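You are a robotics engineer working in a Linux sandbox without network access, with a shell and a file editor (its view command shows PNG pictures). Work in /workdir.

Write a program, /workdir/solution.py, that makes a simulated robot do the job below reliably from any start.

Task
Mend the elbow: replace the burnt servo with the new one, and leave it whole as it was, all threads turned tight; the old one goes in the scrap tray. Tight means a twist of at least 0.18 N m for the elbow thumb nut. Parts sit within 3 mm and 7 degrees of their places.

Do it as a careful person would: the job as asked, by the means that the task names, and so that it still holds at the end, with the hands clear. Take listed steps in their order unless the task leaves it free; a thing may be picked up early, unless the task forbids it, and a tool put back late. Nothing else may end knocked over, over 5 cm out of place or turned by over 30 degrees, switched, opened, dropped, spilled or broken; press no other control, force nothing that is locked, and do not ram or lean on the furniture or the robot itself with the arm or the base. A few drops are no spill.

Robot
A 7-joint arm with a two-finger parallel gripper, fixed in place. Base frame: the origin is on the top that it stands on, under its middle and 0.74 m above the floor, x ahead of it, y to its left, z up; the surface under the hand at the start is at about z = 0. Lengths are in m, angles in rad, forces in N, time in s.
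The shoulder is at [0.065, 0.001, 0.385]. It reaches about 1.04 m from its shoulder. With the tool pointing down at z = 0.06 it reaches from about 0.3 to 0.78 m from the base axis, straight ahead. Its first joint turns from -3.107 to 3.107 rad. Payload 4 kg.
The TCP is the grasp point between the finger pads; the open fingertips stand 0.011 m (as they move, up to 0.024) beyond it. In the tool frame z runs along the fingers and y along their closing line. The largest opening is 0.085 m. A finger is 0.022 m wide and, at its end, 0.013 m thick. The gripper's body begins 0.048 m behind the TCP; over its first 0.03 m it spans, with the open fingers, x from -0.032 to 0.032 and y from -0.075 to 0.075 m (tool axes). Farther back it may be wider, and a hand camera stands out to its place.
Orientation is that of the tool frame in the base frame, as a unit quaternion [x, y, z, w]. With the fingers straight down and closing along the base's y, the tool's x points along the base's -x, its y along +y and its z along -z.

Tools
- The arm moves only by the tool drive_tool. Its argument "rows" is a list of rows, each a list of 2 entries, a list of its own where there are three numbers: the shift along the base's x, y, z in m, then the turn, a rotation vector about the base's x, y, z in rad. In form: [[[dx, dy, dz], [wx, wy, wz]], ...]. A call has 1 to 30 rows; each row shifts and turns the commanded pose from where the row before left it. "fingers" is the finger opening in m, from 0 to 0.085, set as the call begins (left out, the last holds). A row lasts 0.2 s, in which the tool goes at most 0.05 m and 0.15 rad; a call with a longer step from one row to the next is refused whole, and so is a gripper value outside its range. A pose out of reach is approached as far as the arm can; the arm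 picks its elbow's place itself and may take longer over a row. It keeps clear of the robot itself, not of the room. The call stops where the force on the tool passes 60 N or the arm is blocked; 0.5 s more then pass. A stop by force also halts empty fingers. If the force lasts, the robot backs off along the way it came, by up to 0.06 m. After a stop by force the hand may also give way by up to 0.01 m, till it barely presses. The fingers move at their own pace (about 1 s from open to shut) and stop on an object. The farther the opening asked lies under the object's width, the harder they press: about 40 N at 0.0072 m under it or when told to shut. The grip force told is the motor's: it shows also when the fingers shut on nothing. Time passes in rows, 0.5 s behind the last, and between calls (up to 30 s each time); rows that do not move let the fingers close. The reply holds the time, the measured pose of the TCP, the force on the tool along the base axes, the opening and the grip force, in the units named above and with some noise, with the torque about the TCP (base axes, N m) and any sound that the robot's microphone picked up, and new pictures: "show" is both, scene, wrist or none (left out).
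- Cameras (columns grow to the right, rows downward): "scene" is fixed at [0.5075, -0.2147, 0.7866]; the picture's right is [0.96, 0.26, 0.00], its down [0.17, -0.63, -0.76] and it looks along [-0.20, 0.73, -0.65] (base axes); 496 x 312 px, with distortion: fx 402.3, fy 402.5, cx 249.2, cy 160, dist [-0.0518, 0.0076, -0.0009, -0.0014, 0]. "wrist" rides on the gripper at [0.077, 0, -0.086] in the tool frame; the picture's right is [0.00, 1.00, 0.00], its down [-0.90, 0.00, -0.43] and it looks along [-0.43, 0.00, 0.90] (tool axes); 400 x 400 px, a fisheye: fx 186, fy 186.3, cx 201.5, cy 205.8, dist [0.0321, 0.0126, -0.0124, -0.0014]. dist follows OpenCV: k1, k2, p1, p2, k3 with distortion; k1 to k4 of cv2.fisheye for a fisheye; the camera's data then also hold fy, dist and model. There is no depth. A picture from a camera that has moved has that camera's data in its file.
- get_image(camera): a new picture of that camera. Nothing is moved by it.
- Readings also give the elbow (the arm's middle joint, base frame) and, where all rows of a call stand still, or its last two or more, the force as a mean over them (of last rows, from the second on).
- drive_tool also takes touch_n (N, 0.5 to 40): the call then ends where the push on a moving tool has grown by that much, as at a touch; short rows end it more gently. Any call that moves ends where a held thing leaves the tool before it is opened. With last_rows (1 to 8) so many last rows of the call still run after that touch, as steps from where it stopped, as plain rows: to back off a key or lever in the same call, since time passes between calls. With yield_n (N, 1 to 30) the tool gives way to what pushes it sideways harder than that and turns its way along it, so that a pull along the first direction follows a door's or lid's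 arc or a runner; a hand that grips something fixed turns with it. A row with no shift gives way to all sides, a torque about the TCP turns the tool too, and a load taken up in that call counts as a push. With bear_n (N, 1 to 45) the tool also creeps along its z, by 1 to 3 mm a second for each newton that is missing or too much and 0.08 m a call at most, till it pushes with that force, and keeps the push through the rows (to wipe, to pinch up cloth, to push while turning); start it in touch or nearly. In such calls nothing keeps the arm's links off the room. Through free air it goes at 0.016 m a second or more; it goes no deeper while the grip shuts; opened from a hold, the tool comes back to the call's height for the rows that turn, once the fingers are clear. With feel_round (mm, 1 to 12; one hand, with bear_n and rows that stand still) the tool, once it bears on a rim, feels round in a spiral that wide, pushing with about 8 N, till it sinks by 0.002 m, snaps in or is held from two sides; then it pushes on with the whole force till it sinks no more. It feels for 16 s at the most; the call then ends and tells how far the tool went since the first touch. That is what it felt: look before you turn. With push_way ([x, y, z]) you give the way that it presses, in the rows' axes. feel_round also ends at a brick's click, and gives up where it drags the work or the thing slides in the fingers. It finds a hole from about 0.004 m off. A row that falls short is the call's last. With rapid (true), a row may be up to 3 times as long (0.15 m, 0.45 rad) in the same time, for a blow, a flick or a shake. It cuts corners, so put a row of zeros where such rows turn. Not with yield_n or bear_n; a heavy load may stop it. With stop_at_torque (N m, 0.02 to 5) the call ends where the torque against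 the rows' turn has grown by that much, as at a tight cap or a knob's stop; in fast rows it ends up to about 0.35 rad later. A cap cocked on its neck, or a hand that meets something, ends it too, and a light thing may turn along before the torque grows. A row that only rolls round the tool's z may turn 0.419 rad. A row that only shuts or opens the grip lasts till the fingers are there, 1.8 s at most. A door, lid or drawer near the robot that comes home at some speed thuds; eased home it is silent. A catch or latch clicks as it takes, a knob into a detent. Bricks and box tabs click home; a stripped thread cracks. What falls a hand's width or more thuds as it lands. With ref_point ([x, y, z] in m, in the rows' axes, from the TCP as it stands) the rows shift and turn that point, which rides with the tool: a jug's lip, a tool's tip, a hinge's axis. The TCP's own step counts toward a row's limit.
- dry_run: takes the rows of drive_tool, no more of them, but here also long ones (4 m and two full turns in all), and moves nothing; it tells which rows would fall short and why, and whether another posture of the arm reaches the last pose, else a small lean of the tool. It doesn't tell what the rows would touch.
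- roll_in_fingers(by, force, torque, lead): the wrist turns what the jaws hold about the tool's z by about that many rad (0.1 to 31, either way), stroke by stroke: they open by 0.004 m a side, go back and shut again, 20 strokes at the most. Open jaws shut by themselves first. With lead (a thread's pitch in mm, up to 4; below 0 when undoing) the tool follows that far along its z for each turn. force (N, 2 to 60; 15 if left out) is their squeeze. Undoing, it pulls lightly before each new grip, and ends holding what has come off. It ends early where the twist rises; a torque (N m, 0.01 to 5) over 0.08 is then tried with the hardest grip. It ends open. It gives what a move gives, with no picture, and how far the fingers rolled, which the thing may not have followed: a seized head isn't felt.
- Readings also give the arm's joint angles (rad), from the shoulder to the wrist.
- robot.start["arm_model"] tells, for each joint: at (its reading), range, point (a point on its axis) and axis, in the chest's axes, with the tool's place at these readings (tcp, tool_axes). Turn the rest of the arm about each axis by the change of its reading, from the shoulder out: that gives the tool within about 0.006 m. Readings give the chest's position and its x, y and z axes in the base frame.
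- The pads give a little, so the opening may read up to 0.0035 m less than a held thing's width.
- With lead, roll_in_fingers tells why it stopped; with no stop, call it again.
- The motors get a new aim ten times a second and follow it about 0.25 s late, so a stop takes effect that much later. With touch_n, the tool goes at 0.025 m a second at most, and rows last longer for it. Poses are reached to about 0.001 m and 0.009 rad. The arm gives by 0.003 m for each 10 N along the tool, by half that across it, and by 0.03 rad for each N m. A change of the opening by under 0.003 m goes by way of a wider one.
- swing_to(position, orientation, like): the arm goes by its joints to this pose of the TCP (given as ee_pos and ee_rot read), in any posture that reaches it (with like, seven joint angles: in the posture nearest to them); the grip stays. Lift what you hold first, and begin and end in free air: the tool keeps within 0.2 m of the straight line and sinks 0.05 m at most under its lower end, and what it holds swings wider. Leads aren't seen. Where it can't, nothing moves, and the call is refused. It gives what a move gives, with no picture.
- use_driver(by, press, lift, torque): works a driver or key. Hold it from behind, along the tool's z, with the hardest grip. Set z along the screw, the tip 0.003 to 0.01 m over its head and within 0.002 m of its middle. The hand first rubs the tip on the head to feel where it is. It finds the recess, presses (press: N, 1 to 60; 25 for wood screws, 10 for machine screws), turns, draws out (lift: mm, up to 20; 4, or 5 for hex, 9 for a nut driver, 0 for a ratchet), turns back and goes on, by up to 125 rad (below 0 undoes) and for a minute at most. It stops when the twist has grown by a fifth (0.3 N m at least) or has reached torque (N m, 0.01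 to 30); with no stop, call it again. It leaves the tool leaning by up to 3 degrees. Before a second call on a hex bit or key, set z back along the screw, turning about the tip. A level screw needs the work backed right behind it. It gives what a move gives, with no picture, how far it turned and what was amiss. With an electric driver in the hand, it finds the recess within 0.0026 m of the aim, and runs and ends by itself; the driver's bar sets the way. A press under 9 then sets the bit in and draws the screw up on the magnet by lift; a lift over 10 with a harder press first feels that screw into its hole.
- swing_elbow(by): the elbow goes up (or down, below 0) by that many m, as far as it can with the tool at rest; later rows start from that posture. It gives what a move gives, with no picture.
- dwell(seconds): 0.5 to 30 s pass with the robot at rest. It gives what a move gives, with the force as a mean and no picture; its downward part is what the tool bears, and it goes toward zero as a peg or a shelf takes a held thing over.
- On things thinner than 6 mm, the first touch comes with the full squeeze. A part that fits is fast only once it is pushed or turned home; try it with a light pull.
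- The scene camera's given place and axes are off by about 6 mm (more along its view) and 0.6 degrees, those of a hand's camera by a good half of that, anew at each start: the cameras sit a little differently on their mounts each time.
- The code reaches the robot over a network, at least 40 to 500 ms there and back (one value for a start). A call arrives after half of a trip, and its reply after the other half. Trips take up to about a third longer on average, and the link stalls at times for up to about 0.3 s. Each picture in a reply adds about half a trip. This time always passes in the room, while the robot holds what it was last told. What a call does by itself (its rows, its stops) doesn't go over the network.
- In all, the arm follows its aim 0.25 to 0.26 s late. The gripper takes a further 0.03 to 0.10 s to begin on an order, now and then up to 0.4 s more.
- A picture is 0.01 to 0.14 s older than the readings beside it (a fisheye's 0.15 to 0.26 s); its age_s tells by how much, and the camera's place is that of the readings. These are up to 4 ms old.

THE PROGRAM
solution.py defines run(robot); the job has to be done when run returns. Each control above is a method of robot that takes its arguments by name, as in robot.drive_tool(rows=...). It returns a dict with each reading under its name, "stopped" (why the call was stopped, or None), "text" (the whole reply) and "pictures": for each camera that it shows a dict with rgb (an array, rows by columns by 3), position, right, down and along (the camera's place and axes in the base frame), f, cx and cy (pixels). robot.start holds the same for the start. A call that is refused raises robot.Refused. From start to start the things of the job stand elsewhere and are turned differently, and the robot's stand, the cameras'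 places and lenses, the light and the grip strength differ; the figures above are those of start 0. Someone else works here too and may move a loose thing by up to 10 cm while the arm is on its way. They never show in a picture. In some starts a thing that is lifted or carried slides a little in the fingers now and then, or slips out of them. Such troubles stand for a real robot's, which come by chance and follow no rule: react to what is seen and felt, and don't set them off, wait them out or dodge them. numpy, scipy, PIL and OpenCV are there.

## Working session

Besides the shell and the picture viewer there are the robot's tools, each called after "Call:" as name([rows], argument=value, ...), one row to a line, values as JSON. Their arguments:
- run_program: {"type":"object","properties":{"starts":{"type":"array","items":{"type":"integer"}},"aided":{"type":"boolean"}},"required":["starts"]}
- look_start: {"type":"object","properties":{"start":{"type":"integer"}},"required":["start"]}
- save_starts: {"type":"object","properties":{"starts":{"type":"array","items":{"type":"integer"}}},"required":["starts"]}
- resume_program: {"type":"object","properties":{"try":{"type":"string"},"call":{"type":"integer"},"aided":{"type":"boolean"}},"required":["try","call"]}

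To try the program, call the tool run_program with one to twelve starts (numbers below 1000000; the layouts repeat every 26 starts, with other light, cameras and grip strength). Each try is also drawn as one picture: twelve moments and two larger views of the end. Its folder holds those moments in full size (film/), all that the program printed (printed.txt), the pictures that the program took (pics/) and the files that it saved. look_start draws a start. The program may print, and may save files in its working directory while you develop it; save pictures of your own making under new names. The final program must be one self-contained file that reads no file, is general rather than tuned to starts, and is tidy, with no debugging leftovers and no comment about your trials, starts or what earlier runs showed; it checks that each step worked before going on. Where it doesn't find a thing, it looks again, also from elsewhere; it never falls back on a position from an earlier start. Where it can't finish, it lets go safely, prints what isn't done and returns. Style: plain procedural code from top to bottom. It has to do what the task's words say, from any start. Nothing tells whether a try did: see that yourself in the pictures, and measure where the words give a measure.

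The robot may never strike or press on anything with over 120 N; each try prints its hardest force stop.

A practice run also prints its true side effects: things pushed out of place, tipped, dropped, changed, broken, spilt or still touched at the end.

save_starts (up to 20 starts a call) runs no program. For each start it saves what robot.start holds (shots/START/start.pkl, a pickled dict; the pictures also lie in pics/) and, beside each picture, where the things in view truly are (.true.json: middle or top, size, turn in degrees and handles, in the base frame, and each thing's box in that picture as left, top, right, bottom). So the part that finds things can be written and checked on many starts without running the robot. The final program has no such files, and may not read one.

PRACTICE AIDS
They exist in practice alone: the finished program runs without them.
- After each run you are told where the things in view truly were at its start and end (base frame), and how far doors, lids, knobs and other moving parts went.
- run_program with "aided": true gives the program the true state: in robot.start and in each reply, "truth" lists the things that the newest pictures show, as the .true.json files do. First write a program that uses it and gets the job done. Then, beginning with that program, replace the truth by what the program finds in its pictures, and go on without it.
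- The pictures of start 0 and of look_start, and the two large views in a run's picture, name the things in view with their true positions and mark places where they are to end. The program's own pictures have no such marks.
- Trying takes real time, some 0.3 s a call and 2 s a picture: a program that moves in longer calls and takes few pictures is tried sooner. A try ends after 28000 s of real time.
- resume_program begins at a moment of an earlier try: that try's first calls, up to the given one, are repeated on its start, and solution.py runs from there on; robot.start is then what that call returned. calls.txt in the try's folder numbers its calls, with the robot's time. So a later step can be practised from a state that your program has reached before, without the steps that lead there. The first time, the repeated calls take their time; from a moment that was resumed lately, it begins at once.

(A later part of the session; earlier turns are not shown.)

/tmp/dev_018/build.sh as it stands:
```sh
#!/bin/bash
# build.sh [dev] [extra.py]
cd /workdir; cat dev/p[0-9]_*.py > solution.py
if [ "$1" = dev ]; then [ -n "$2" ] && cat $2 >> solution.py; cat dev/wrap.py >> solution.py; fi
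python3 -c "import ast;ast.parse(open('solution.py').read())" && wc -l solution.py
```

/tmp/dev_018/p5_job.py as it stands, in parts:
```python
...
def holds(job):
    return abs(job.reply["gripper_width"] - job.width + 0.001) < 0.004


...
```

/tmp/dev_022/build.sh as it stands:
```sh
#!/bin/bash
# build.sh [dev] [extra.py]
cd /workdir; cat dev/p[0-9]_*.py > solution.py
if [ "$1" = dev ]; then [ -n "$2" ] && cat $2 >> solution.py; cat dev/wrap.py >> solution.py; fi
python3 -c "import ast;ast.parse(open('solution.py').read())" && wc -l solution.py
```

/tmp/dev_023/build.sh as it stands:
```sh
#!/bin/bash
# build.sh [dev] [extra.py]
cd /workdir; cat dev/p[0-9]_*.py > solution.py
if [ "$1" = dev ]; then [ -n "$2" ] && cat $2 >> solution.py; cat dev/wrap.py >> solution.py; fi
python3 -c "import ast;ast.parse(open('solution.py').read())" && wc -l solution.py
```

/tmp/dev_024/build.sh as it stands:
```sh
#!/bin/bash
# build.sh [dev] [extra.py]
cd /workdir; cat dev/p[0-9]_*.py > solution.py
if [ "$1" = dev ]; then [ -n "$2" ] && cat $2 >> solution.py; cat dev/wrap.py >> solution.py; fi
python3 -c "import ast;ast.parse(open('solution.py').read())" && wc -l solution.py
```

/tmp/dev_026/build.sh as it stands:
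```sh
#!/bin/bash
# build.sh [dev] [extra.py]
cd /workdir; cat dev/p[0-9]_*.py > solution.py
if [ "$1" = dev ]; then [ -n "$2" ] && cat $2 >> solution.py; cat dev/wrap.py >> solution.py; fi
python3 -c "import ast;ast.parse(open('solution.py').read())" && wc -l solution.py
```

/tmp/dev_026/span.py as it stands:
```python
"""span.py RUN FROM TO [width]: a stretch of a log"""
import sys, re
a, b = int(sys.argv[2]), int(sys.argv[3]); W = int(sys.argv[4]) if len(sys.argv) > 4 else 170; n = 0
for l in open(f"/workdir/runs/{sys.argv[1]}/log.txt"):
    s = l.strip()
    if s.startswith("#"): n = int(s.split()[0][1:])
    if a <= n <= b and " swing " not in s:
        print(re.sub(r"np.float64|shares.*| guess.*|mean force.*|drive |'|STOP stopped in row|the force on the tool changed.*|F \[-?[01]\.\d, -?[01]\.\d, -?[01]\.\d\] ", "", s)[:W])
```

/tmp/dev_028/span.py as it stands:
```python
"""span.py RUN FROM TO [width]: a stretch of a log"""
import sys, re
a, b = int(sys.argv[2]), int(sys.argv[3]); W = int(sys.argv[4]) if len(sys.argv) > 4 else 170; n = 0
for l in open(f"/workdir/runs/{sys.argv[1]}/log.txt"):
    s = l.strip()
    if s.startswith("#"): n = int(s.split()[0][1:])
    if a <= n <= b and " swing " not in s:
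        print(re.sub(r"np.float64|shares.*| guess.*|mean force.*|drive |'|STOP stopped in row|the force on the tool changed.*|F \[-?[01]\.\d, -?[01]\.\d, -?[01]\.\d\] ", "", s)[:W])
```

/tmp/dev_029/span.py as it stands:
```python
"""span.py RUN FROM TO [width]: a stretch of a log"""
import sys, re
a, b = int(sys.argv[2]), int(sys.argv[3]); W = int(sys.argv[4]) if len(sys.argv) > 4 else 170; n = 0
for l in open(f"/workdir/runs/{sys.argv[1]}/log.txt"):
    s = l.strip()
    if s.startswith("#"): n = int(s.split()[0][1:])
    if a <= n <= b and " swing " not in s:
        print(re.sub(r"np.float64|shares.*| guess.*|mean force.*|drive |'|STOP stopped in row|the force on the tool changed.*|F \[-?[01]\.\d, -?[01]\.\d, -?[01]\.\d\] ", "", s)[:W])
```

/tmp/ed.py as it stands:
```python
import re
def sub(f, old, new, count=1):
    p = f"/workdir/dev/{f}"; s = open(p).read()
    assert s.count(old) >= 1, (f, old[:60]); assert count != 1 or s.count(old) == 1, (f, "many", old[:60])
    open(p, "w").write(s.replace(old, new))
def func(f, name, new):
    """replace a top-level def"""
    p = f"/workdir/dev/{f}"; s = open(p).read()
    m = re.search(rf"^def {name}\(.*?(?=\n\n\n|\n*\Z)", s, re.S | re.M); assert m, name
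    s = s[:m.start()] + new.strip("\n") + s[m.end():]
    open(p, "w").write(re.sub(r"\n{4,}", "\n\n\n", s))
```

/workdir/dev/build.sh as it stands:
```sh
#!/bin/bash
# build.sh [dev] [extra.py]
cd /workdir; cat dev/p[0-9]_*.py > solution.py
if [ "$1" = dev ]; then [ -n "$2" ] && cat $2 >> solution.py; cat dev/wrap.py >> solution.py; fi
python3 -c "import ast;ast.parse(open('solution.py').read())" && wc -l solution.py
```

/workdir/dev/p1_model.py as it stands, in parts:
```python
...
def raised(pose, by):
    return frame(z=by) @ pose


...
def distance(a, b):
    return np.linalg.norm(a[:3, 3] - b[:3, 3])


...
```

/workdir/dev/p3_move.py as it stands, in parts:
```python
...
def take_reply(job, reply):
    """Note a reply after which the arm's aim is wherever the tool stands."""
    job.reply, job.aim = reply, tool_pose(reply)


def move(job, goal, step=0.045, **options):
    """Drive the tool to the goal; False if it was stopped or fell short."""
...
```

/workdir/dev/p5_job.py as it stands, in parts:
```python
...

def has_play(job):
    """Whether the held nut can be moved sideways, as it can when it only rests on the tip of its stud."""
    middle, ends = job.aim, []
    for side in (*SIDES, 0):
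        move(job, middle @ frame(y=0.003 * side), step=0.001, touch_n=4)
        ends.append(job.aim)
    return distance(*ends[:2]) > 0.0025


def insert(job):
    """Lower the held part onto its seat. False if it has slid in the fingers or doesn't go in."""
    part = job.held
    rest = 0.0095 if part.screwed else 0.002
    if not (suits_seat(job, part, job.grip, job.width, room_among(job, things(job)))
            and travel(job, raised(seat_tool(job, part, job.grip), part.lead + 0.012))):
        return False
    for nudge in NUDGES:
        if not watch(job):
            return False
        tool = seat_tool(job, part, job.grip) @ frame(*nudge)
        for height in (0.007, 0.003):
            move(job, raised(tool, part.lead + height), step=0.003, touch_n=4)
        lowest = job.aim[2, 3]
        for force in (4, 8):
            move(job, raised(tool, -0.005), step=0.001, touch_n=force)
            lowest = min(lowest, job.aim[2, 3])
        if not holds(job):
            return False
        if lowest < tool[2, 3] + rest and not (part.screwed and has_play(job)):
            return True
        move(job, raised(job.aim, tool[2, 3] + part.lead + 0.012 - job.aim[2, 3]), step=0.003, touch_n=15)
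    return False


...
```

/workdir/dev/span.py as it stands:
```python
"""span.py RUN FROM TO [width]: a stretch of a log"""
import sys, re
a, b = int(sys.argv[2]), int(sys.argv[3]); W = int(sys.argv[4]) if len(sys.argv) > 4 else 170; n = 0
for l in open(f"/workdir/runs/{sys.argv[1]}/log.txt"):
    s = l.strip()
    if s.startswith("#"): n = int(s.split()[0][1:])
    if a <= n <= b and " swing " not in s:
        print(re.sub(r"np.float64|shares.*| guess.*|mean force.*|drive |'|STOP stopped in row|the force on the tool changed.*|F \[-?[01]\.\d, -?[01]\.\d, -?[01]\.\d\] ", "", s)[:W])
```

Call:
resume_program(try="033_start203", call=264, aided=true)

```text
start 203: the program ran to its end; ended at 1031 s after 82 calls; force stops 0; side effects: el nut0 is still touched; picture: runs/034_start203/film.png
truly, at the start (base frame, m): new servo middle [0.03, 0.319, 0.022], turned -142.0 degrees; forearm link middle [0.34, 0.416, 0.083], turned 45.0 degrees; bearing bridge middle [0.294, 0.371, 0.089], turned 45.0 degrees; elbow thumb nut middle [0.33, 0.335, 0.102], turned 45.0 degrees; elbow thumb nut middle [0.259, 0.406, 0.102], turned 45.0 degrees; burnt servo middle [0.286, 0.363, 0.044], turned 45.0 degrees; scrap top [0.46, 0.611, 0.004], turned 62.0 degrees; elbow leaflet middle [0.062, 0.564, 0.133], turned 52.0 degrees
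truly, at the end (base frame, m): new servo middle [0.286, 0.363, 0.044], turned 45.0 degrees; forearm link middle [0.34, 0.416, 0.083], turned 45.0 degrees; bearing bridge middle [0.294, 0.37, 0.089], turned 45.0 degrees; elbow thumb nut middle [0.33, 0.335, 0.118], turned -64.0 degrees; elbow thumb nut middle [0.336, 0.583, 0.008], turned 4.0 degrees; burnt servo middle [0.459, 0.611, 0.026], turned -118.0 degrees; scrap top [0.46, 0.611, 0.004], turned 62.0 degrees; scrap tray middle [0.46, 0.611, 0.018], turned 62.0 degrees; elbow leaflet middle [0.062, 0.564, 0.133], turned 52.0 degrees
== 0 0 (-1.0 -49.2 127.2 y-179.9 t0.4) F[0.0, 0.5, -0.6] nut ([-0.6, -49.9, 100.5], 0)
   turned None (-1.0 -49.5 126.9 y65.4 t0.5) [-1.4, -1.0, 7.2] [-0.07, 0.05, 0.0]
   pulled False [-0.6, -0.5, -0.4] (-1.1 -49.4 126.9 y65.4 t0.4) F[-0.4, 1.3, 0.5] nut ([-0.6, -49.9, 99.5], 0)
== -0.6 0.6 (-1.4 -49.5 127.4 y-179.9 t0.4) F[0.5, 0.1, -0.1] nut ([-0.6, -49.9, 100.5], 0)
   turned None (-0.8 -48.9 127.2 y65.4 t0.2) [-1.4, 0.0, 7.1] [-0.1, 0.07, 0.01]
   pulled False [-0.7, 2.5, 0.5] (-0.7 -48.9 127.2 y65.4 t0.2) F[0.0, 2.2, 0.0] nut ([-0.6, -49.9, 99.5], 0)
== 0 2.5 (-0.2 -46.9 129.6 y-179.9 t0.2) F[0.2, 0.5, 0.5] nut ([0.1, -46.4, 102.5], 0)
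   turned None (0.9 -47.0 129.6 y65.4 t0.2) [-0.2, 0.2, 6.1] [0.0, -0.01, 0.01]
   pulled True [0.6, 0.1, 0.2] (-0.7 -47.0 133.8 y65.4 t0.2) F[0.2, 0.3, 0.3] nut ([-1.3, -47.8, 106.5], 0)
== 0.8 0 (-0.7 -49.4 127.6 y-179.9 t0.1) F[-2.1, -1.3, 1.5] nut ([-0.6, -49.9, 100.5], 0)
   turned None (-0.7 -49.4 127.2 y65.9 t0.1) [-3.9, -2.9, 5.2] [-0.04, 0.0, 0.01]
   pulled False [-1.2, -0.6, -0.5] (-0.8 -49.3 127.2 y65.9 t0.0) F[-0.9, -0.7, 0.0] nut ([-0.6, -49.9, 99.5], 0)
== 2 0 (1.1 -50.1 129.6 y-179.7 t0.2) F[0.9, 0.2, 0.3] nut ([0.8, -49.9, 102.5], 0)
   turned None (2.6 -50.0 129.5 y65.9 t0.3) [-0.1, -1.4, 5.9] [-0.04, -0.03, 0.01]
   pulled True [0.4, -0.3, 0.6] (0.9 -50.4 133.2 y65.7 t0.2) F[-0.1, -0.5, -0.7] nut ([0.8, -49.9, 106.5], 0)
== -1 -1 (-2.6 -50.5 129.6 y-179.7 t0.2) F[-0.2, 0.5, 0.1] nut ([-2.7, -50.6, 102.5], 0)
   turned None (-0.8 -49.2 127.0 y65.6 t0.6) [0.2, 2.7, 5.2] [-0.07, 0.19, 0.04]
   pulled False [0.1, 1.8, -0.1] (-0.8 -49.2 127.0 y65.7 t0.5) F[0.3, 4.3, -0.2] nut ([-0.6, -49.9, 99.5], 0)
== 0 -2 (-0.6 -52.5 129.7 y-179.8 t0.5) F[-0.2, 0.2, 0.4] nut ([-0.6, -52.8, 102.5], 1)
   turned None (-0.4 -52.5 129.7 y65.4 t0.8) [0.8, -1.7, 6.8] [-0.02, 0.0, -0.03]
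   pulled True [0.6, -0.9, 0.3] (-1.4 -52.8 133.0 y65.6 t0.5) F[0.0, 0.0, 0.3] nut ([-1.3, -53.5, 105.5], 1)
== 0 0 (-0.8 -49.3 127.3 y-179.6 t0.3) F[-0.4, 2.6, 1.2] nut ([-0.6, -49.9, 100.5], 0)
   turned None (-0.6 -49.5 127.0 y65.6 t0.5) [-0.9, 1.0, 2.8] [0.07, 0.07, 0.01]
   pulled False [0.0, -0.1, -0.2] (-0.6 -49.4 127.0 y65.7 t0.4) F[-0.8, -0.3, 0.6] nut ([-0.6, -49.9, 99.5], 0)
calls 346 cpu 3
```

```bash
cd /workdir; cat > /tmp/e11.py <<'EOF'
exec(open('/workdir/dev/ed.py').read())
func("p5_job.py", "has_play", '''
def takes_thread(job):
    """Give the held nut a first turn while bearing on it, and try with a light pull whether its thread has taken."""
    take_reply(job, job.robot.drive_tool(rows=[[[0, 0, 0], [0, 0, -0.2]]] * 10, bear_n=5))
    pressed = job.aim
    move(job, raised(pressed, 0.006), step=0.001, touch_n=8)
    return holds(job) and distance(job.aim, pressed) < 0.0015
''')
sub("p5_job.py", "    rest = 0.0095 if part.screwed else 0.002\n", "")
sub("p5_job.py", "        if lowest < tool[2, 3] + rest and not (part.screwed and has_play(job)):\n", "        if takes_thread(job) if part.screwed else lowest < tool[2, 3] + 0.002:\n")
EOF
python3 /tmp/e11.py; python3 dev/span.py 033_start199 252 275 170; python3 dev/span.py 033_start193 140 152 170
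```

```text
#253 t948 1 {fingers: 0.0444} (1.7 0.4 160.3 y90.3 t1.2) w44.8 q7 -0.87 el 0.70  
#254 t950 4  (-75.7 -119.0 161.2 y78.5 t0.5) w44.8 q7 -0.76 el 0.69
#255 t951 1  (-73.7 -119.1 127.4 y78.4 t0.7) w44.8 q7 -0.75 el 0.67
#256 t953 3 {touch_n: 4} (-75.4 -121.2 86.5 y78.4 t0.6) w44.8 q7 -0.73 el 0.65
#257 t954 1 {show: wrist} (-75.5 -121.1 86.4 y78.4 t0.6) w44.8 q7 -0.73 el 0.65
< confirm front nut True (-76.3 -120.8 0.0 y78.3 t0.0) TRUE (-75.1 -121.1 0.6 y77.2 t0.1) tilt 0 
#258 t959 16 {touch_n: 4} (-77.4 -121.1 23.5 y78.4 t0.7) w44.8 q7 -0.70 el 0.60
#259 t960 1 {show: wrist} (-77.4 -121.0 23.8 y78.4 t0.6) w44.8 q7 -0.70 el 0.60
< confirm front nut True (-76.3 -120.6 0.0 y78.3 t0.0) TRUE (-75.1 -121.1 0.6 y77.2 t0.1) tilt 0 
< confirm front nut True (-76.3 -120.7 0.0 y78.3 t0.0) TRUE (-75.1 -121.1 0.6 y77.2 t0.1) tilt 0 
#260 t962 1 {fingers: 0} (-77.2 -121.1 24.0 y78.4 t0.6) w27.7 q7 -0.70 el 0.60  
#261 t963 1 {show: wrist} (-77.2 -121.1 24.0 y78.4 t0.6) w27.7 q7 -0.70 el 0.60
< grasp True grip [-0.7  0.9 23.8] [0.6 0.1] (-78.1 -120.5 0.2 y78.3 t0.1)  
> insert front nut
< insert False (-78.1 -120.5 0.2 y78.3 t0.1)
> put_down front nut
< free_spot front nut (-75.0 -120.0 0.0 y78.2 t0.0)
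#263 t973 5 {touch_n: 15} (-76.5 -121.7 37.1 y78.4 t0.6) w27.7 q7 -0.71 el 0.62
#264 t974 1  (-76.8 -121.3 47.4 y78.4 t0.6) w27.7 q7 -0.71 el 0.62
#265 t975 1  (-74.5 -121.0 46.9 y78.4 t1.3) w27.7 q7 -0.72 el 0.62
#266 t976 1 {show: wrist} (-74.3 -120.8 47.2 y78.4 t1.3) w27.7 q7 -0.72 el 0.62
< watch True grip [-0.7  1.1 23.7] [0.6 0.1] (-75.4 -120.4 23.6 y78.3 t0.7) TRUE (-74.3 -120.3 23.6 y77.2 t0.1) tilt 1 
#267 t981 19 {touch_n: 2.5} (-73.5 -120.6 24.2 y78.4 t1.3) w27.7 q7 -0.72 el 0.60  15: 
#268 t983 1 {fingers: 0.0444} (-74.2 -121.2 24.3 y78.4 t1.2) w44.0 q7 -0.71 el 0.61  
#269 t984 5  (-73.7 -120.0 74.9 y78.4 t1.3) w44.0 q7 -0.73 el 0.64
#270 t986 1 {show: wrist} (-73.7 -119.9 74.8 y78.4 t1.2) w44.0 q7 -0.73 el 0.64
< confirm front nut True (-74.3 -120.3 -0.0 y78.2 t0.0) TRUE (-73.7 -121.1 0.6 y77.2 t0.1) tilt 0 
> grasp front nut
#272 t988 1 {fingers: 0.0444} (-73.7 -120.0 74.8 y78.4 t1.2) w44.0 q7 -0.73 el 0.64  
#273 t989 1  (-74.8 -120.5 85.1 y78.4 t1.2) w44.0 q7 -0.73 el 0.65
#274 t995 25  (-73.9 -119.6 85.0 y-101.7 t0.4) w44.0 q7 1.62 el 0.62
#141 t652 1 {fingers: 0.0414} (357.3 38.8 98.7 y-83.7 t15.1) w42.0 q7 1.36 el 0.46  
#142 t654 2  (356.7 38.5 147.3 y-83.7 t15.0) w42.0 q7 1.37 el 0.49
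#143 t661 30  (-126.7 102.4 147.4 y74.4 t0.4) w42.0 q7 -1.99 el 0.73
#144 t663 3 {touch_n: 4} (-129.1 102.5 101.6 y74.4 t0.5) w42.0 q7 -1.92 el 0.71
#145 t664 1 {show: wrist} (-129.3 102.3 101.3 y74.4 t0.4) w42.0 q7 -1.92 el 0.70
< confirm new servo True (-130.4 101.3 -0.0 y-105.0 t0.1) TRUE (-129.7 100.1 -0.2 y-104.5 t0.1) tilt 0 
#146 t668 15 {touch_n: 4} (-129.4 101.7 41.3 y74.8 t0.4) w42.0 q7 -1.85 el 0.66
#147 t669 1 {show: wrist} (-129.3 101.7 41.6 y74.8 t0.4) w42.0 q7 -1.85 el 0.66
< confirm new servo True (-130.2 101.0 -0.0 y-105.2 t0.1) TRUE (-129.7 100.1 -0.2 y-104.5 t0.1) tilt 0 
< confirm new servo True (-130.3 101.1 -0.0 y-105.0 t0.1) TRUE (-129.7 100.1 -0.2 y-104.5 t0.1) tilt 0 
#148 t671 1 {fingers: 0} (-129.4 101.7 41.5 y74.8 t0.4) w24.6 q7 -1.85 el 0.66  
#149 t672 1 {show: wrist} (-129.4 101.7 41.5 y74.8 t0.4) w24.6 q7 -1.85 el 0.66
< grasp True grip [ 0.3  1.  41.6] [0.4 0. ] (-130.7 101.4 -0.1 y-105.2 t0.1)  
> insert new servo
< insert False (-130.7 101.4 -0.1 y-105.2 t0.1)
> put_down new servo
< free_spot new servo (180.0 200.0 -0.0 y-60.1 t0.0)
#151 t684 7 {touch_n: 15} (-128.7 102.5 59.1 y74.8 t0.4) w24.6 q7 -1.86 el 0.68
#152 t686 4  (-127.6 99.3 233.7 y74.9 t0.4) w24.6 q7 -2.34 el 0.78
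```

```bash
cd /workdir; dev/build.sh dev; cp -r dev /tmp/dev_035
```

```text
1753 solution.py
```

Call:
run_program(starts=[205,206,207,208,209,210,211,212,213,214,215,216], aided=true)

```text
start 205: the program ran to its end; ended at 1488 s after 347 calls; force stops 0; side effects: none; picture: runs/035_start205/film.png
truly, at the start (base frame, m): new servo middle [0.317, -0.023, 0.022], turned -18.0 degrees; servo horn middle [0.4, 0.194, 0.069], turned 45.0 degrees; forearm link middle [0.446, 0.24, 0.083], turned 45.0 degrees; bearing bridge middle [0.4, 0.194, 0.089], turned 45.0 degrees; elbow thumb nut middle [0.436, 0.158, 0.102], turned 45.0 degrees; elbow thumb nut middle [0.365, 0.229, 0.102], turned 45.0 degrees; burnt servo middle [0.392, 0.186, 0.044], turned 45.0 degrees; scrap top [0.531, 0.484, 0.004], turned 42.0 degrees
truly, at the end (base frame, m): new servo middle [0.393, 0.186, 0.044], turned 45.0 degrees; forearm link middle [0.447, 0.24, 0.083], turned 45.0 degrees; bearing bridge middle [0.4, 0.195, 0.089], turned 45.0 degrees; elbow thumb nut middle [0.436, 0.158, 0.102], turned 11.0 degrees; elbow thumb nut middle [0.365, 0.229, 0.102], turned -145.0 degrees; burnt servo middle [0.533, 0.481, 0.026], turned -138.0 degrees; scrap top [0.531, 0.484, 0.004], turned 42.0 degrees; scrap tray middle [0.531, 0.484, 0.018], turned 42.0 degrees; output flange middle [0.761, 0.455, 0.029], turned 58.0 degrees; elbow leaflet middle [0.223, 0.516, 0.133], turned 45.0 degrees; orange filament spool middle [0.464, 0.781, 0.033], turned 62.0 degrees
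Done: the new servo is in, both nuts are tight, and the burnt servo is in the tray.
calls 347 cpu 132

start 206: the program ran to its end; ended at 1283 s after 291 calls; force stops 0; side effects: none; picture: runs/035_start206/film.png
truly, at the start (base frame, m): new servo middle [0.187, -0.194, 0.022], turned -16.0 degrees; forearm link middle [0.054, -0.535, 0.083], turned -90.0 degrees; bearing bridge middle [0.054, -0.47, 0.089], turned -90.0 degrees; elbow thumb nut middle [0.004, -0.47, 0.102], turned -90.0 degrees; elbow thumb nut middle [0.104, -0.47, 0.102], turned -90.0 degrees; burnt servo middle [0.054, -0.459, 0.044], turned -90.0 degrees; scrap top [0.134, -0.693, 0.004], turned -90.0 degrees; elbow leaflet middle [0.332, -0.56, 0.133], turned -82.0 degrees; scrap tray middle [0.134, -0.693, 0.018], turned -90.0 degrees
truly, at the end (base frame, m): new servo middle [0.054, -0.459, 0.044], turned -90.0 degrees; forearm link middle [0.054, -0.535, 0.083], turned -90.0 degrees; bearing bridge middle [0.054, -0.47, 0.089], turned -90.0 degrees; elbow thumb nut middle [0.004, -0.47, 0.102], turned -166.0 degrees; elbow thumb nut middle [0.104, -0.47, 0.102], turned -172.0 degrees; burnt servo middle [0.134, -0.695, 0.026], turned 90.0 degrees; scrap top [0.134, -0.693, 0.004], turned -90.0 degrees; scrap tray middle [0.134, -0.693, 0.018], turned -90.0 degrees; elbow leaflet middle [0.332, -0.56, 0.133], turned -82.0 degrees; output flange middle [-0.016, -0.91, 0.029], turned -77.0 degrees; orange filament spool middle [0.424, -0.93, 0.033], turned -73.0 degrees
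Done: the new servo is in, both nuts are tight, and the burnt servo is in the tray.
calls 291 cpu 70

start 207: the program ran to its end; ended at 2 s after 2 calls; force stops 0; side effects: none; picture: runs/035_start207/film.png
truly, at the start (base frame, m): new servo middle [0.117, 0.251, 0.022], turned -174.0 degrees; forearm link middle [0.34, 0.416, 0.083], turned 45.0 degrees; bearing bridge middle [0.294, 0.371, 0.089], turned 45.0 degrees; elbow thumb nut middle [0.33, 0.335, 0.102], turned 45.0 degrees; elbow thumb nut middle [0.259, 0.406, 0.102], turned 45.0 degrees; burnt servo middle [0.286, 0.363, 0.044], turned 45.0 degrees; scrap top [0.473, 0.593, 0.004], turned 66.0 degrees; elbow leaflet middle [0.089, 0.574, 0.133], turned 26.0 degrees
truly, at the end (base frame, m): new servo middle [0.117, 0.251, 0.022], turned -174.0 degrees; forearm link middle [0.34, 0.416, 0.083], turned 45.0 degrees; bearing bridge middle [0.294, 0.371, 0.089], turned 45.0 degrees; elbow thumb nut middle [0.33, 0.335, 0.102], turned 45.0 degrees; elbow thumb nut middle [0.259, 0.406, 0.102], turned 45.0 degrees; burnt servo middle [0.286, 0.363, 0.044], turned 45.0 degrees; scrap top [0.473, 0.593, 0.004], turned 66.0 degrees; elbow leaflet middle [0.089, 0.574, 0.133], turned 26.0 degrees
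Stopped, as the hand can't rise. Not done: put the burnt servo in the scrap tray; fit the new servo; fit the horn; fit the forearm; fit the bridge; fit the back nut; fit the front nut.
calls 2 cpu 1

start 208: the program ran to its end; ended at 1338 s after 327 calls; force stops 0; side effects: none; picture: runs/035_start208/film.png
truly, at the start (base frame, m): new servo middle [0.124, 0.261, 0.022], turned -131.0 degrees; forearm link middle [0.34, 0.416, 0.083], turned 45.0 degrees; bearing bridge middle [0.294, 0.371, 0.089], turned 45.0 degrees; elbow thumb nut middle [0.33, 0.335, 0.102], turned 45.0 degrees; elbow thumb nut middle [0.259, 0.406, 0.102], turned 45.0 degrees; burnt servo middle [0.286, 0.363, 0.044], turned 45.0 degrees; scrap top [0.461, 0.684, 0.004], turned 80.0 degrees; elbow leaflet middle [0.045, 0.446, 0.133], turned 58.0 degrees
truly, at the end (base frame, m): new servo middle [0.287, 0.363, 0.044], turned 45.0 degrees; forearm link middle [0.34, 0.417, 0.083], turned 45.0 degrees; bearing bridge middle [0.295, 0.371, 0.089], turned 45.0 degrees; elbow thumb nut middle [0.33, 0.335, 0.102], turned 24.0 degrees; elbow thumb nut middle [0.259, 0.406, 0.102], turned -111.0 degrees; burnt servo middle [0.458, 0.677, 0.026], turned -100.0 degrees; scrap top [0.461, 0.684, 0.004], turned 80.0 degrees; scrap tray middle [0.461, 0.684, 0.018], turned 80.0 degrees; output flange middle [0.655, 0.632, 0.029], turned 58.0 degrees; elbow leaflet middle [0.045, 0.446, 0.133], turned 58.0 degrees; orange filament spool middle [0.358, 0.957, 0.033], turned 62.0 degrees
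Done: the new servo is in, both nuts are tight, and the burnt servo is in the tray.
calls 327 cpu 95

start 209: the program ran to its end; ended at 1363 s after 291 calls; force stops 0; side effects: none; picture: runs/035_start209/film.png
truly, at the start (base frame, m): new servo middle [0.391, -0.04, 0.022], turned -160.0 degrees; servo horn middle [0.506, 0.158, 0.069], turned 45.0 degrees; forearm link middle [0.552, 0.204, 0.083], turned 45.0 degrees; bearing bridge middle [0.506, 0.158, 0.089], turned 45.0 degrees; elbow thumb nut middle [0.542, 0.123, 0.102], turned 45.0 degrees; elbow thumb nut middle [0.471, 0.194, 0.102], turned 45.0 degrees; burnt servo middle [0.499, 0.151, 0.044], turned 45.0 degrees; scrap top [0.688, 0.445, 0.004], turned 30.0 degrees; elbow leaflet middle [0.287, 0.388, 0.133], turned 55.0 degrees; scrap tray middle [0.688, 0.445, 0.018], turned 30.0 degrees
truly, at the end (base frame, m): new servo middle [0.499, 0.151, 0.044], turned 45.0 degrees; servo horn middle [0.506, 0.159, 0.069], turned 45.0 degrees; forearm link middle [0.552, 0.205, 0.083], turned 45.0 degrees; bearing bridge middle [0.506, 0.159, 0.089], turned 45.0 degrees; elbow thumb nut middle [0.542, 0.123, 0.102], turned 160.0 degrees; elbow thumb nut middle [0.471, 0.194, 0.102], turned -7.0 degrees; burnt servo middle [0.688, 0.441, 0.026], turned -150.0 degrees; scrap top [0.688, 0.445, 0.004], turned 30.0 degrees; scrap tray middle [0.688, 0.445, 0.018], turned 30.0 degrees; output flange middle [0.867, 0.42, 0.029], turned 58.0 degrees; elbow leaflet middle [0.287, 0.388, 0.133], turned 55.0 degrees; orange filament spool middle [0.57, 0.745, 0.033], turned 62.0 degrees
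Done: the new servo is in, both nuts are tight, and the burnt servo is in the tray.
calls 291 cpu 75

start 210: the program ran to its end; ended at 1338 s after 292 calls; force stops 0; side effects: none; picture: runs/035_start210/film.png
truly, at the start (base frame, m): new servo middle [0.138, -0.249, 0.022], turned -154.0 degrees; forearm link middle [0.485, -0.246, 0.083], turned 0.0 degrees; bearing bridge middle [0.42, -0.246, 0.089], turned 0.0 degrees; elbow thumb nut middle [0.42, -0.296, 0.102], turned 0.0 degrees; elbow thumb nut middle [0.42, -0.196, 0.102], turned 0.0 degrees; burnt servo middle [0.409, -0.246, 0.044], turned 0.0 degrees; scrap top [0.697, -0.243, 0.004], turned 26.0 degrees; elbow leaflet middle [0.428, 0.036, 0.133], turned -9.0 degrees; scrap tray middle [0.697, -0.243, 0.018], turned 26.0 degrees
truly, at the end (base frame, m): new servo middle [0.409, -0.246, 0.044], turned 0.0 degrees; forearm link middle [0.486, -0.246, 0.083], turned 0.0 degrees; bearing bridge middle [0.421, -0.246, 0.089], turned 0.0 degrees; elbow thumb nut middle [0.42, -0.296, 0.102], turned 111.0 degrees; elbow thumb nut middle [0.42, -0.196, 0.102], turned -57.0 degrees; burnt servo middle [0.695, -0.242, 0.026], turned 27.0 degrees; scrap top [0.697, -0.243, 0.004], turned 26.0 degrees; scrap tray middle [0.697, -0.243, 0.018], turned 26.0 degrees; output flange middle [0.86, -0.316, 0.029], turned 13.0 degrees; elbow leaflet middle [0.428, 0.036, 0.133], turned -9.0 degrees
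Done: the new servo is in, both nuts are tight, and the burnt servo is in the tray.
calls 292 cpu 77

start 211: the program ran to its end; ended at 1303 s after 288 calls; force stops 0; side effects: none; picture: runs/035_start211/film.png
truly, at the start (base frame, m): new servo middle [0.521, 0.078, 0.022], turned -102.0 degrees; servo horn middle [0.471, 0.194, 0.069], turned 45.0 degrees; forearm link middle [0.517, 0.24, 0.083], turned 45.0 degrees; bearing bridge middle [0.471, 0.194, 0.089], turned 45.0 degrees; elbow thumb nut middle [0.506, 0.158, 0.102], turned 45.0 degrees; elbow thumb nut middle [0.436, 0.229, 0.102], turned 45.0 degrees; burnt servo middle [0.463, 0.186, 0.044], turned 45.0 degrees; scrap top [0.655, 0.389, 0.004], turned 64.0 degrees
truly, at the end (base frame, m): new servo middle [0.464, 0.186, 0.044], turned 45.0 degrees; forearm link middle [0.517, 0.24, 0.083], turned 45.0 degrees; bearing bridge middle [0.471, 0.193, 0.089], turned 45.0 degrees; elbow thumb nut middle [0.506, 0.158, 0.102], turned 159.0 degrees; elbow thumb nut middle [0.436, 0.229, 0.102], turned -134.0 degrees; burnt servo middle [0.651, 0.389, 0.026], turned 65.0 degrees; scrap top [0.655, 0.389, 0.004], turned 64.0 degrees; scrap tray middle [0.655, 0.389, 0.018], turned 64.0 degrees; output flange middle [0.832, 0.455, 0.029], turned 58.0 degrees; elbow leaflet middle [0.278, 0.424, 0.133], turned 57.0 degrees
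Done: the new servo is in, both nuts are tight, and the burnt servo is in the tray.
calls 288 cpu 72

start 212: the program ran to its end; ended at 1353 s after 292 calls; force stops 0; side effects: none; picture: runs/035_start212/film.png
truly, at the start (base frame, m): new servo middle [0.386, -0.056, 0.022], turned -30.0 degrees; forearm link middle [0.482, 0.204, 0.083], turned 45.0 degrees; bearing bridge middle [0.436, 0.158, 0.089], turned 45.0 degrees; elbow thumb nut middle [0.471, 0.123, 0.102], turned 45.0 degrees; elbow thumb nut middle [0.4, 0.194, 0.102], turned 45.0 degrees; burnt servo middle [0.428, 0.151, 0.044], turned 45.0 degrees; scrap top [0.639, 0.318, 0.004], turned 25.0 degrees; elbow leaflet middle [0.245, 0.441, 0.133], turned 49.0 degrees
truly, at the end (base frame, m): new servo middle [0.428, 0.15, 0.044], turned 45.0 degrees; forearm link middle [0.482, 0.204, 0.083], turned 45.0 degrees; bearing bridge middle [0.436, 0.158, 0.089], turned 45.0 degrees; elbow thumb nut middle [0.471, 0.123, 0.102], turned -23.0 degrees; elbow thumb nut middle [0.4, 0.194, 0.102], turned 173.0 degrees; burnt servo middle [0.638, 0.314, 0.026], turned -154.0 degrees; scrap top [0.639, 0.318, 0.004], turned 25.0 degrees; scrap tray middle [0.639, 0.318, 0.018], turned 25.0 degrees; output flange middle [0.796, 0.42, 0.029], turned 58.0 degrees; elbow leaflet middle [0.245, 0.441, 0.133], turned 49.0 degrees
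Done: the new servo is in, both nuts are tight, and the burnt servo is in the tray.
calls 292 cpu 72

start 213: the program ran to its end; ended at 1489 s after 354 calls; force stops 0; side effects: none; picture: runs/035_start213/film.png
truly, at the start (base frame, m): new servo middle [0.035, -0.314, 0.022], turned -17.0 degrees; forearm link middle [0.204, -0.552, 0.083], turned -45.0 degrees; bearing bridge middle [0.158, -0.506, 0.089], turned -45.0 degrees; elbow thumb nut middle [0.123, -0.542, 0.102], turned -45.0 degrees; elbow thumb nut middle [0.194, -0.471, 0.102], turned -45.0 degrees; burnt servo middle [0.151, -0.499, 0.044], turned -45.0 degrees; scrap top [0.456, -0.726, 0.004], turned -32.0 degrees; elbow leaflet middle [0.329, -0.295, 0.133], turned -26.0 degrees
truly, at the end (base frame, m): new servo middle [0.151, -0.499, 0.044], turned -46.0 degrees; forearm link middle [0.204, -0.552, 0.083], turned -45.0 degrees; bearing bridge middle [0.158, -0.506, 0.089], turned -45.0 degrees; elbow thumb nut middle [0.123, -0.542, 0.102], turned 12.0 degrees; elbow thumb nut middle [0.194, -0.471, 0.102], turned -25.0 degrees; burnt servo middle [0.451, -0.717, 0.026], turned -29.0 degrees; scrap top [0.456, -0.726, 0.004], turned -32.0 degrees; scrap tray middle [0.456, -0.726, 0.018], turned -32.0 degrees; elbow leaflet middle [0.329, -0.295, 0.133], turned -26.0 degrees; output flange middle [0.42, -0.867, 0.029], turned -32.0 degrees; orange filament spool middle [0.745, -0.57, 0.033], turned -28.0 degrees
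Done: the new servo is in, both nuts are tight, and the burnt servo is in the tray.
calls 354 cpu 127

start 214: the program ran to its end; ended at 1394 s after 292 calls; force stops 0; side effects: none; picture: runs/035_start214/film.png
truly, at the start (base frame, m): new servo middle [0.501, -0.275, 0.022], turned 76.0 degrees; forearm link middle [0.535, -0.146, 0.083], turned 0.0 degrees; bearing bridge middle [0.47, -0.146, 0.089], turned 0.0 degrees; elbow thumb nut middle [0.47, -0.196, 0.102], turned 0.0 degrees; elbow thumb nut middle [0.47, -0.096, 0.102], turned 0.0 degrees; burnt servo middle [0.459, -0.146, 0.044], turned 0.0 degrees; scrap top [0.758, -0.041, 0.004], turned -31.0 degrees
truly, at the end (base frame, m): new servo middle [0.459, -0.146, 0.044], turned 0.0 degrees; forearm link middle [0.535, -0.146, 0.083], turned 0.0 degrees; bearing bridge middle [0.47, -0.147, 0.089], turned 0.0 degrees; elbow thumb nut middle [0.47, -0.196, 0.102], turned -61.0 degrees; elbow thumb nut middle [0.47, -0.096, 0.102], turned 179.0 degrees; burnt servo middle [0.753, -0.042, 0.026], turned 149.0 degrees; scrap top [0.758, -0.041, 0.004], turned -31.0 degrees; scrap tray middle [0.758, -0.041, 0.018], turned -31.0 degrees; output flange middle [0.91, -0.216, 0.029], turned 13.0 degrees; orange filament spool middle [0.93, 0.224, 0.033], turned 17.0 degrees; elbow leaflet middle [0.452, 0.191, 0.133], turned 4.0 degrees
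Done: the new servo is in, both nuts are tight, and the burnt servo is in the tray.
calls 292 cpu 69

start 215: the program ran to its end; ended at 1513 s after 478 calls; force stops 0; side effects: none; picture: runs/035_start215/film.png
truly, at the start (base frame, m): new servo middle [0.358, -0.052, 0.022], turned 120.0 degrees; servo horn middle [0.506, 0.158, 0.069], turned 45.0 degrees; forearm link middle [0.552, 0.204, 0.083], turned 45.0 degrees; bearing bridge middle [0.506, 0.158, 0.089], turned 45.0 degrees; elbow thumb nut middle [0.542, 0.123, 0.102], turned 45.0 degrees; elbow thumb nut middle [0.471, 0.194, 0.102], turned 45.0 degrees; burnt servo middle [0.499, 0.151, 0.044], turned 45.0 degrees; scrap top [0.664, 0.393, 0.004], turned 67.0 degrees
truly, at the end (base frame, m): new servo middle [0.499, 0.151, 0.044], turned 45.0 degrees; servo horn middle [0.506, 0.159, 0.069], turned 45.0 degrees; forearm link middle [0.552, 0.205, 0.083], turned 45.0 degrees; bearing bridge middle [0.506, 0.158, 0.089], turned 45.0 degrees; elbow thumb nut middle [0.542, 0.123, 0.102], turned 119.0 degrees; elbow thumb nut middle [0.471, 0.194, 0.102], turned 173.0 degrees; burnt servo middle [0.572, 0.331, 0.019], turned -93.0 degrees; scrap top [0.666, 0.398, 0.004], turned 64.0 degrees
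Going over it once more, as the scrap tray can't be reached.
n.py", line 1614, in check_tray
    if not confirm(job, part, [look(job)]):
           ~~~~~~~^^^^^^^^^^^^^^^^^^^^^^^^
  File "solution.py", line 1726, in g
    try: res = fn(job, *a, **k)
               ~~^^^^^^^^^^^^^^
  File "solution.py", line 865, in confirm
    pose, share = measure(job, part, views, part.pose if pose is None else pose)
                  ~~~~~~~^^^^^^^^^^^^^^^^^^^^^^^^^^^^^^^^^^^^^^^^^^^^^^^^^^^^^^^
  File "solution.py", line 845, in measure
    if tilt(pose) > 0.1:
       ~~~~^^^^^^
  File "solution.py", line 50, in tilt
    return np.arccos(np.clip(pose[..., 2, 2], -1, 1))
                             ~~~~^^^^^^^^^^^
TypeError: 'NoneType' object is not subscriptable

calls 478 cpu 122

start 216: the program ran to its end; ended at 1274 s after 308 calls; force stops 0; side effects: none; picture: runs/035_start216/film.png
truly, at the start (base frame, m): new servo middle [0.014, -0.288, 0.022], turned 33.0 degrees; forearm link middle [0.346, -0.411, 0.083], turned -45.0 degrees; bearing bridge middle [0.3, -0.365, 0.089], turned -45.0 degrees; elbow thumb nut middle [0.264, -0.4, 0.102], turned -45.0 degrees; elbow thumb nut middle [0.335, -0.33, 0.102], turned -45.0 degrees; burnt servo middle [0.292, -0.357, 0.044], turned -45.0 degrees; scrap top [0.532, -0.577, 0.004], turned -31.0 degrees
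truly, at the end (base frame, m): new servo middle [0.292, -0.357, 0.044], turned -45.0 degrees; forearm link middle [0.346, -0.411, 0.083], turned -45.0 degrees; bearing bridge middle [0.3, -0.365, 0.089], turned -45.0 degrees; elbow thumb nut middle [0.264, -0.4, 0.102], turned -178.0 degrees; elbow thumb nut middle [0.335, -0.33, 0.102], turned -125.0 degrees; burnt servo middle [0.532, -0.574, 0.026], turned -31.0 degrees; scrap top [0.532, -0.577, 0.004], turned -31.0 degrees; scrap tray middle [0.532, -0.577, 0.018], turned -31.0 degrees; output flange middle [0.561, -0.725, 0.029], turned -32.0 degrees; elbow leaflet middle [0.422, -0.14, 0.133], turned -64.0 degrees
Done: the new servo is in, both nuts are tight, and the burnt servo is in the tray.
calls 308 cpu 74
```

```bash
cd /workdir; cat runs/035_start207/log.txt | cut -c1-420; echo; python3 dev/span.py 035_start215 122 175 200
```

```text
> survey 
  #1 t1 drive 1 {'fingers': 0.085} (-10.2 459.6 288.5 y-0.0 t0.0) F [0.0, -0.9, 0.3] w85.1 q7 1.35 el 0.76  mean force: [0.15, -0.08, 0.33]
  #2 t2 drive 2  (-10.2 459.7 288.8 y-0.0 t0.0) F [0.3, -0.6, 0.2] w85.1 q7 1.35 el 0.76 STOP stopped in row 1: the arm was blocked (arm near the robot's body); the 
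  < RuntimeError the hand can't rise
> stand_back 

#122 dry would fall short: row 3, 4 (row 3: joint 1 at its end (1 is at the shoulder); short by 0.101 m and 0.332 rad; another posture of the arm reaches the last pose)
#123 dry would fall short: row 3, 4 (row 3: joint 1 at its end (1 is at the shoulder); short by 0.123 m and 0.367 rad; another posture of the arm reaches the last pose)
#124 dry would fall short: row 3, 4 (row 3: joint 1 at its end (1 is at the shoulder); short by 0.035 m and 0.175 rad; another posture of the arm reaches the last pose)
#125 dry would fall short: row 3, 4 (row 3: joint 1 at its end (1 is at the shoulder); short by 0.047 m and 0.209 rad; another posture of the arm reaches the last pose)
#126 dry would fall short: row 3, 4 (row 3: joint 1 at its end (1 is at the shoulder); short by 0.069 m and 0.262 rad; another posture of the arm reaches the last pose)
< free_spot horn (-195.0 -140.0 -0.0 y-45.6 t0.0)
#128 t642 4 {touch_n: 15} (-0.8 0.1 95.6 y135.2 t0.2) w28.0 q7 -1.09 el 0.62
#129 t643 1  (-1.3 -0.2 109.7 y135.2 t0.2) w28.0 q7 -1.07 el 0.64
#130 t645 7  (-195.7 -139.7 108.9 y89.8 t0.5) w28.0 q7 -1.31 el 0.67
#131 t646 1  (-196.4 -139.4 90.7 y89.8 t0.4) w28.0 q7 -1.35 el 0.67
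#132 t648 2 {touch_n: 4} (-196.0 -139.7 51.5 y89.9 t0.4) w28.0 q7 -1.40 el 0.64
#133 t649 1 {show: wrist} (-196.1 -140.0 52.0 y89.9 t0.4) w28.0 q7 -1.40 el 0.64
< watch True grip [ 0.4 -0.6 25.4] [ 0.3 -0.5] (-195.3 -140.5 26.6 y-44.5 t0.2) TRUE (-195.9 -140.4 25.8 y-45.2 t0.1) tilt 1 
#134 t654 19 {touch_n: 2.5} (-195.7 -139.9 25.7 y89.3 t0.4) w28.0 q7 -1.54 el 0.62  15: 
#135 t655 1 {fingers: 0.045} (-196.4 -139.2 25.9 y89.4 t0.4) w44.9 q7 -1.55 el 0.62  
#136 t657 5  (-194.7 -138.6 76.0 y89.4 t0.4) w44.9 q7 -1.46 el 0.65
#137 t658 1 {show: wrist} (-194.7 -138.3 75.5 y89.4 t0.4) w44.9 q7 -1.46 el 0.65
< confirm horn True (-195.3 -139.6 0.0 y-44.7 t0.0) TRUE (-195.9 -138.9 -0.2 y-45.2 t0.1) tilt 0 
> take_off front nut
> take_off back nut
> take_off bridge
> take_off forearm
> take_off horn
> scrap burnt servo
> grasp burnt servo
#139 t660 1 {fingers: 0.062} (-194.7 -138.3 75.5 y89.4 t0.4) w62.0 q7 -1.46 el 0.65  
#140 t661 2  (-196.1 -137.6 139.4 y89.4 t0.4) w62.0 q7 -1.35 el 0.68
#141 t663 6  (-12.0 0.6 138.3 y89.8 t0.1) w62.0 q7 -1.77 el 0.66
#143 t665 1 {touch_n: 4} (-10.4 0.8 124.4 y90.1 t0.3) w62.0 q7 -1.70 el 0.67
#144 t666 1 {show: wrist} (-10.5 0.8 124.7 y90.1 t0.2) w62.0 q7 -1.70 el 0.67
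< confirm burnt servo True (-10.9 0.1 21.8 y0.0 t0.1) TRUE (-10.9 -0.2 22.0 y-0.2 t0.1) tilt 0 
#145 t670 16 {touch_n: 4} (-10.5 0.5 63.6 y90.0 t0.3) w62.0 q7 -1.94 el 0.60
#146 t671 1 {show: wrist} (-10.5 0.4 64.0 y90.1 t0.2) w62.0 q7 -1.94 el 0.60
< confirm burnt servo True (-10.9 0.2 21.6 y0.5 t0.4) TRUE (-10.9 -0.2 22.0 y-0.2 t0.1) tilt 0 
< confirm burnt servo True (-10.9 0.1 21.6 y0.4 t0.4) TRUE (-10.9 -0.2 22.0 y-0.2 t0.1) tilt 0 
#147 t674 1 {fingers: 0} (-11.0 0.7 64.1 y89.9 t0.3) F [-0.9, -2.3, 0.0] w44.8 q7 -1.95 el 0.60  
#148 t674 1 {show: wrist} (-11.0 0.7 64.1 y89.9 t0.3) F [-1.2, -2.7, 0.2] w44.8 q7 -1.95 el 0.60
< grasp True grip [ 0.4 -0.9 42.4] [-0.7  0.2] (-10.4 0.2 21.7 y0.1 t0.8)  
> lay_in_tray burnt servo
#149 t677 7 {touch_n: 15} (-9.3 0.1 81.6 y90.0 t0.2) w44.8 q7 -1.93 el 0.61
#150 t678 2  (-10.8 0.7 140.0 y90.0 t0.2) w44.8 q7 -1.85 el 0.65
#151 t680 7  (132.8 29.1 138.8 y100.9 t0.7) w44.8 q7 -1.81 el 0.45  out of reach, approached as far as the arm can: row 4 (row 4: joint 1 at its end (1 is at the shoulder); short by 0.02 m and 0.017 r
#152 t681 1 {show: wrist} (133.0 28.9 139.1 y100.9 t0.7) w44.8 q7 -1.81 el 0.45
< sight_tray True (276.1 56.8 0.0 y21.5 t0.1) [0.48, 0.48]
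#153 t682 4  (132.9 29.0 139.1 y100.9 t0.7) w44.8 q7 -1.81 el 0.45  out of reach, approached as far as the arm can: row 1 (row 1: joint 1 at its end (1 is at the shoulder); short by 0.037 m and 0.052 
#154 t683 1 {show: wrist} (132.9 29.0 139.1 y100.9 t0.7) w44.8 q7 -1.81 el 0.45
< sight_tray True (276.1 56.8 0.0 y21.6 t0.1) [0.46, 0.47]
#155 t684 4  (132.9 29.0 139.1 y100.9 t0.7) w44.8 q7 -1.81 el 0.45  out of reach, approached as far as the arm can: row 1 (row 1: joint 1 at its end (1 is at the shoulder); short by 0.035 m and 0.052 
#156 t685 1 {show: wrist} (132.9 29.0 139.1 y100.9 t0.7) w44.8 q7 -1.81 el 0.45
< sight_tray True (276.1 56.8 0.0 y21.6 t0.1) [0.47, 0.48]
#157 t686 4  (132.9 29.0 139.1 y100.9 t0.7) w44.8 q7 -1.81 el 0.45  out of reach, approached as far as the arm can: row 1 (row 1: joint 1 at its end (1 is at the shoulder); short by 0.037 m and 0.052 
#158 t687 1 {show: wrist} (132.9 29.0 139.1 y100.9 t0.7) w44.8 q7 -1.81 el 0.45
< sight_tray True (276.1 56.8 0.0 y21.6 t0.1) [0.46, 0.47]
#159 t688 4  (132.9 29.0 139.1 y100.9 t0.7) w44.8 q7 -1.81 el 0.45  out of reach, approached as far as the arm can: row 1 (row 1: joint 1 at its end (1 is at the shoulder); short by 0.037 m and 0.052 
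#160 t689 1 {show: wrist} (132.9 29.0 139.1 y100.9 t0.7) w44.8 q7 -1.81 el 0.45
< sight_tray True (276.1 56.8 0.0 y21.5 t0.1) [0.47, 0.47]
#161 t690 4  (132.9 29.0 139.1 y100.9 t0.7) w44.8 q7 -1.81 el 0.45  out of reach, approached as far as the arm can: row 1 (row 1: joint 1 at its end (1 is at the shoulder); short by 0.037 m and 0.052 
#162 t691 1 {show: wrist} (132.9 29.0 139.1 y100.9 t0.7) w44.8 q7 -1.81 el 0.45
< sight_tray True (276.1 56.8 0.0 y21.6 t0.1) [0.43, 0.47]
#163 t692 4  (132.9 29.0 139.1 y100.9 t0.7) w44.8 q7 -1.81 el 0.45  out of reach, approached as far as the arm can: row 1 (row 1: joint 1 at its end (1 is at the shoulder); short by 0.036 m and 0.052 
#164 t693 1 {show: wrist} (132.9 29.0 139.1 y100.9 t0.7) w44.8 q7 -1.81 el 0.45
< sight_tray True (276.1 56.8 0.0 y21.5 t0.1) [0.47, 0.47]
#165 t695 4  (132.9 29.0 139.1 y100.9 t0.7) w44.8 q7 -1.81 el 0.45  out of reach, approached as far as the arm can: row 1 (row 1: joint 1 at its end (1 is at the shoulder); short by 0.037 m and 0.052 
#166 t695 1 {show: wrist} (132.9 29.0 139.1 y100.9 t0.7) w44.8 q7 -1.81 el 0.45
< sight_tray True (276.1 56.8 0.0 y21.5 t0.1) [0.46, 0.47]
#167 t697 4  (132.9 29.0 139.1 y100.9 t0.7) w44.8 q7 -1.81 el 0.45  out of reach, approached as far as the arm can: row 1 (row 1: joint 1 at its end (1 is at the shoulder); short by 0.035 m and 0.052 
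#168 t698 1 {show: wrist} (132.9 29.0 139.1 y100.9 t0.7) w44.8 q7 -1.81 el 0.45
< sight_tray True (276.2 56.8 0.0 y21.5 t0.1) [0.47, 0.47]
#169 t699 4  (132.9 29.0 139.1 y100.9 t0.7) w44.8 q7 -1.81 el 0.45  out of reach, approached as far as the arm can: row 1 (row 1: joint 1 at its end (1 is at the shoulder); short by 0.036 m and 0.052 
#170 t700 1 {show: wrist} (132.9 29.0 139.1 y100.9 t0.7) w44.8 q7 -1.81 el 0.45
< sight_tray True (276.1 56.8 0.0 y21.6 t0.1) [0.47, 0.47]
#171 t701 4  (132.9 29.0 139.1 y100.9 t0.7) w44.8 q7 -1.81 el 0.45  out of reach, approached as far as the arm can: row 1 (row 1: joint 1 at its end (1 is at the shoulder); short by 0.036 m and 0.052 
#172 t702 1 {show: wrist} (132.9 29.0 139.1 y100.9 t0.7) w44.8 q7 -1.81 el 0.45
< sight_tray True (276.1 56.8 0.0 y21.5 t0.1) [0.47, 0.48]
#173 t703 4  (132.9 29.0 139.1 y100.9 t0.7) w44.8 q7 -1.81 el 0.45  out of reach, approached as far as the arm can: row 1 (row 1: joint 1 at its end (1 is at the shoulder); short by 0.037 m and 0.052 
#174 t704 1 {show: wrist} (132.9 29.0 139.1 y100.9 t0.7) w44.8 q7 -1.81 el 0.45
< sight_tray True (276.1 56.8 0.0 y21.5 t0.1) [0.47, 0.47]
< RuntimeError the scrap tray cant be reached
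< RuntimeError the scrap tray cant be reached
> stand_back burnt servo
> put_down burnt servo
#175 dry would fall short: row 2, 3, 4 (row 2: joint 1 at its end (1 is at the shoulder); short by 0.037 m and 0.279 rad; another posture of the arm reaches the last pose)
```

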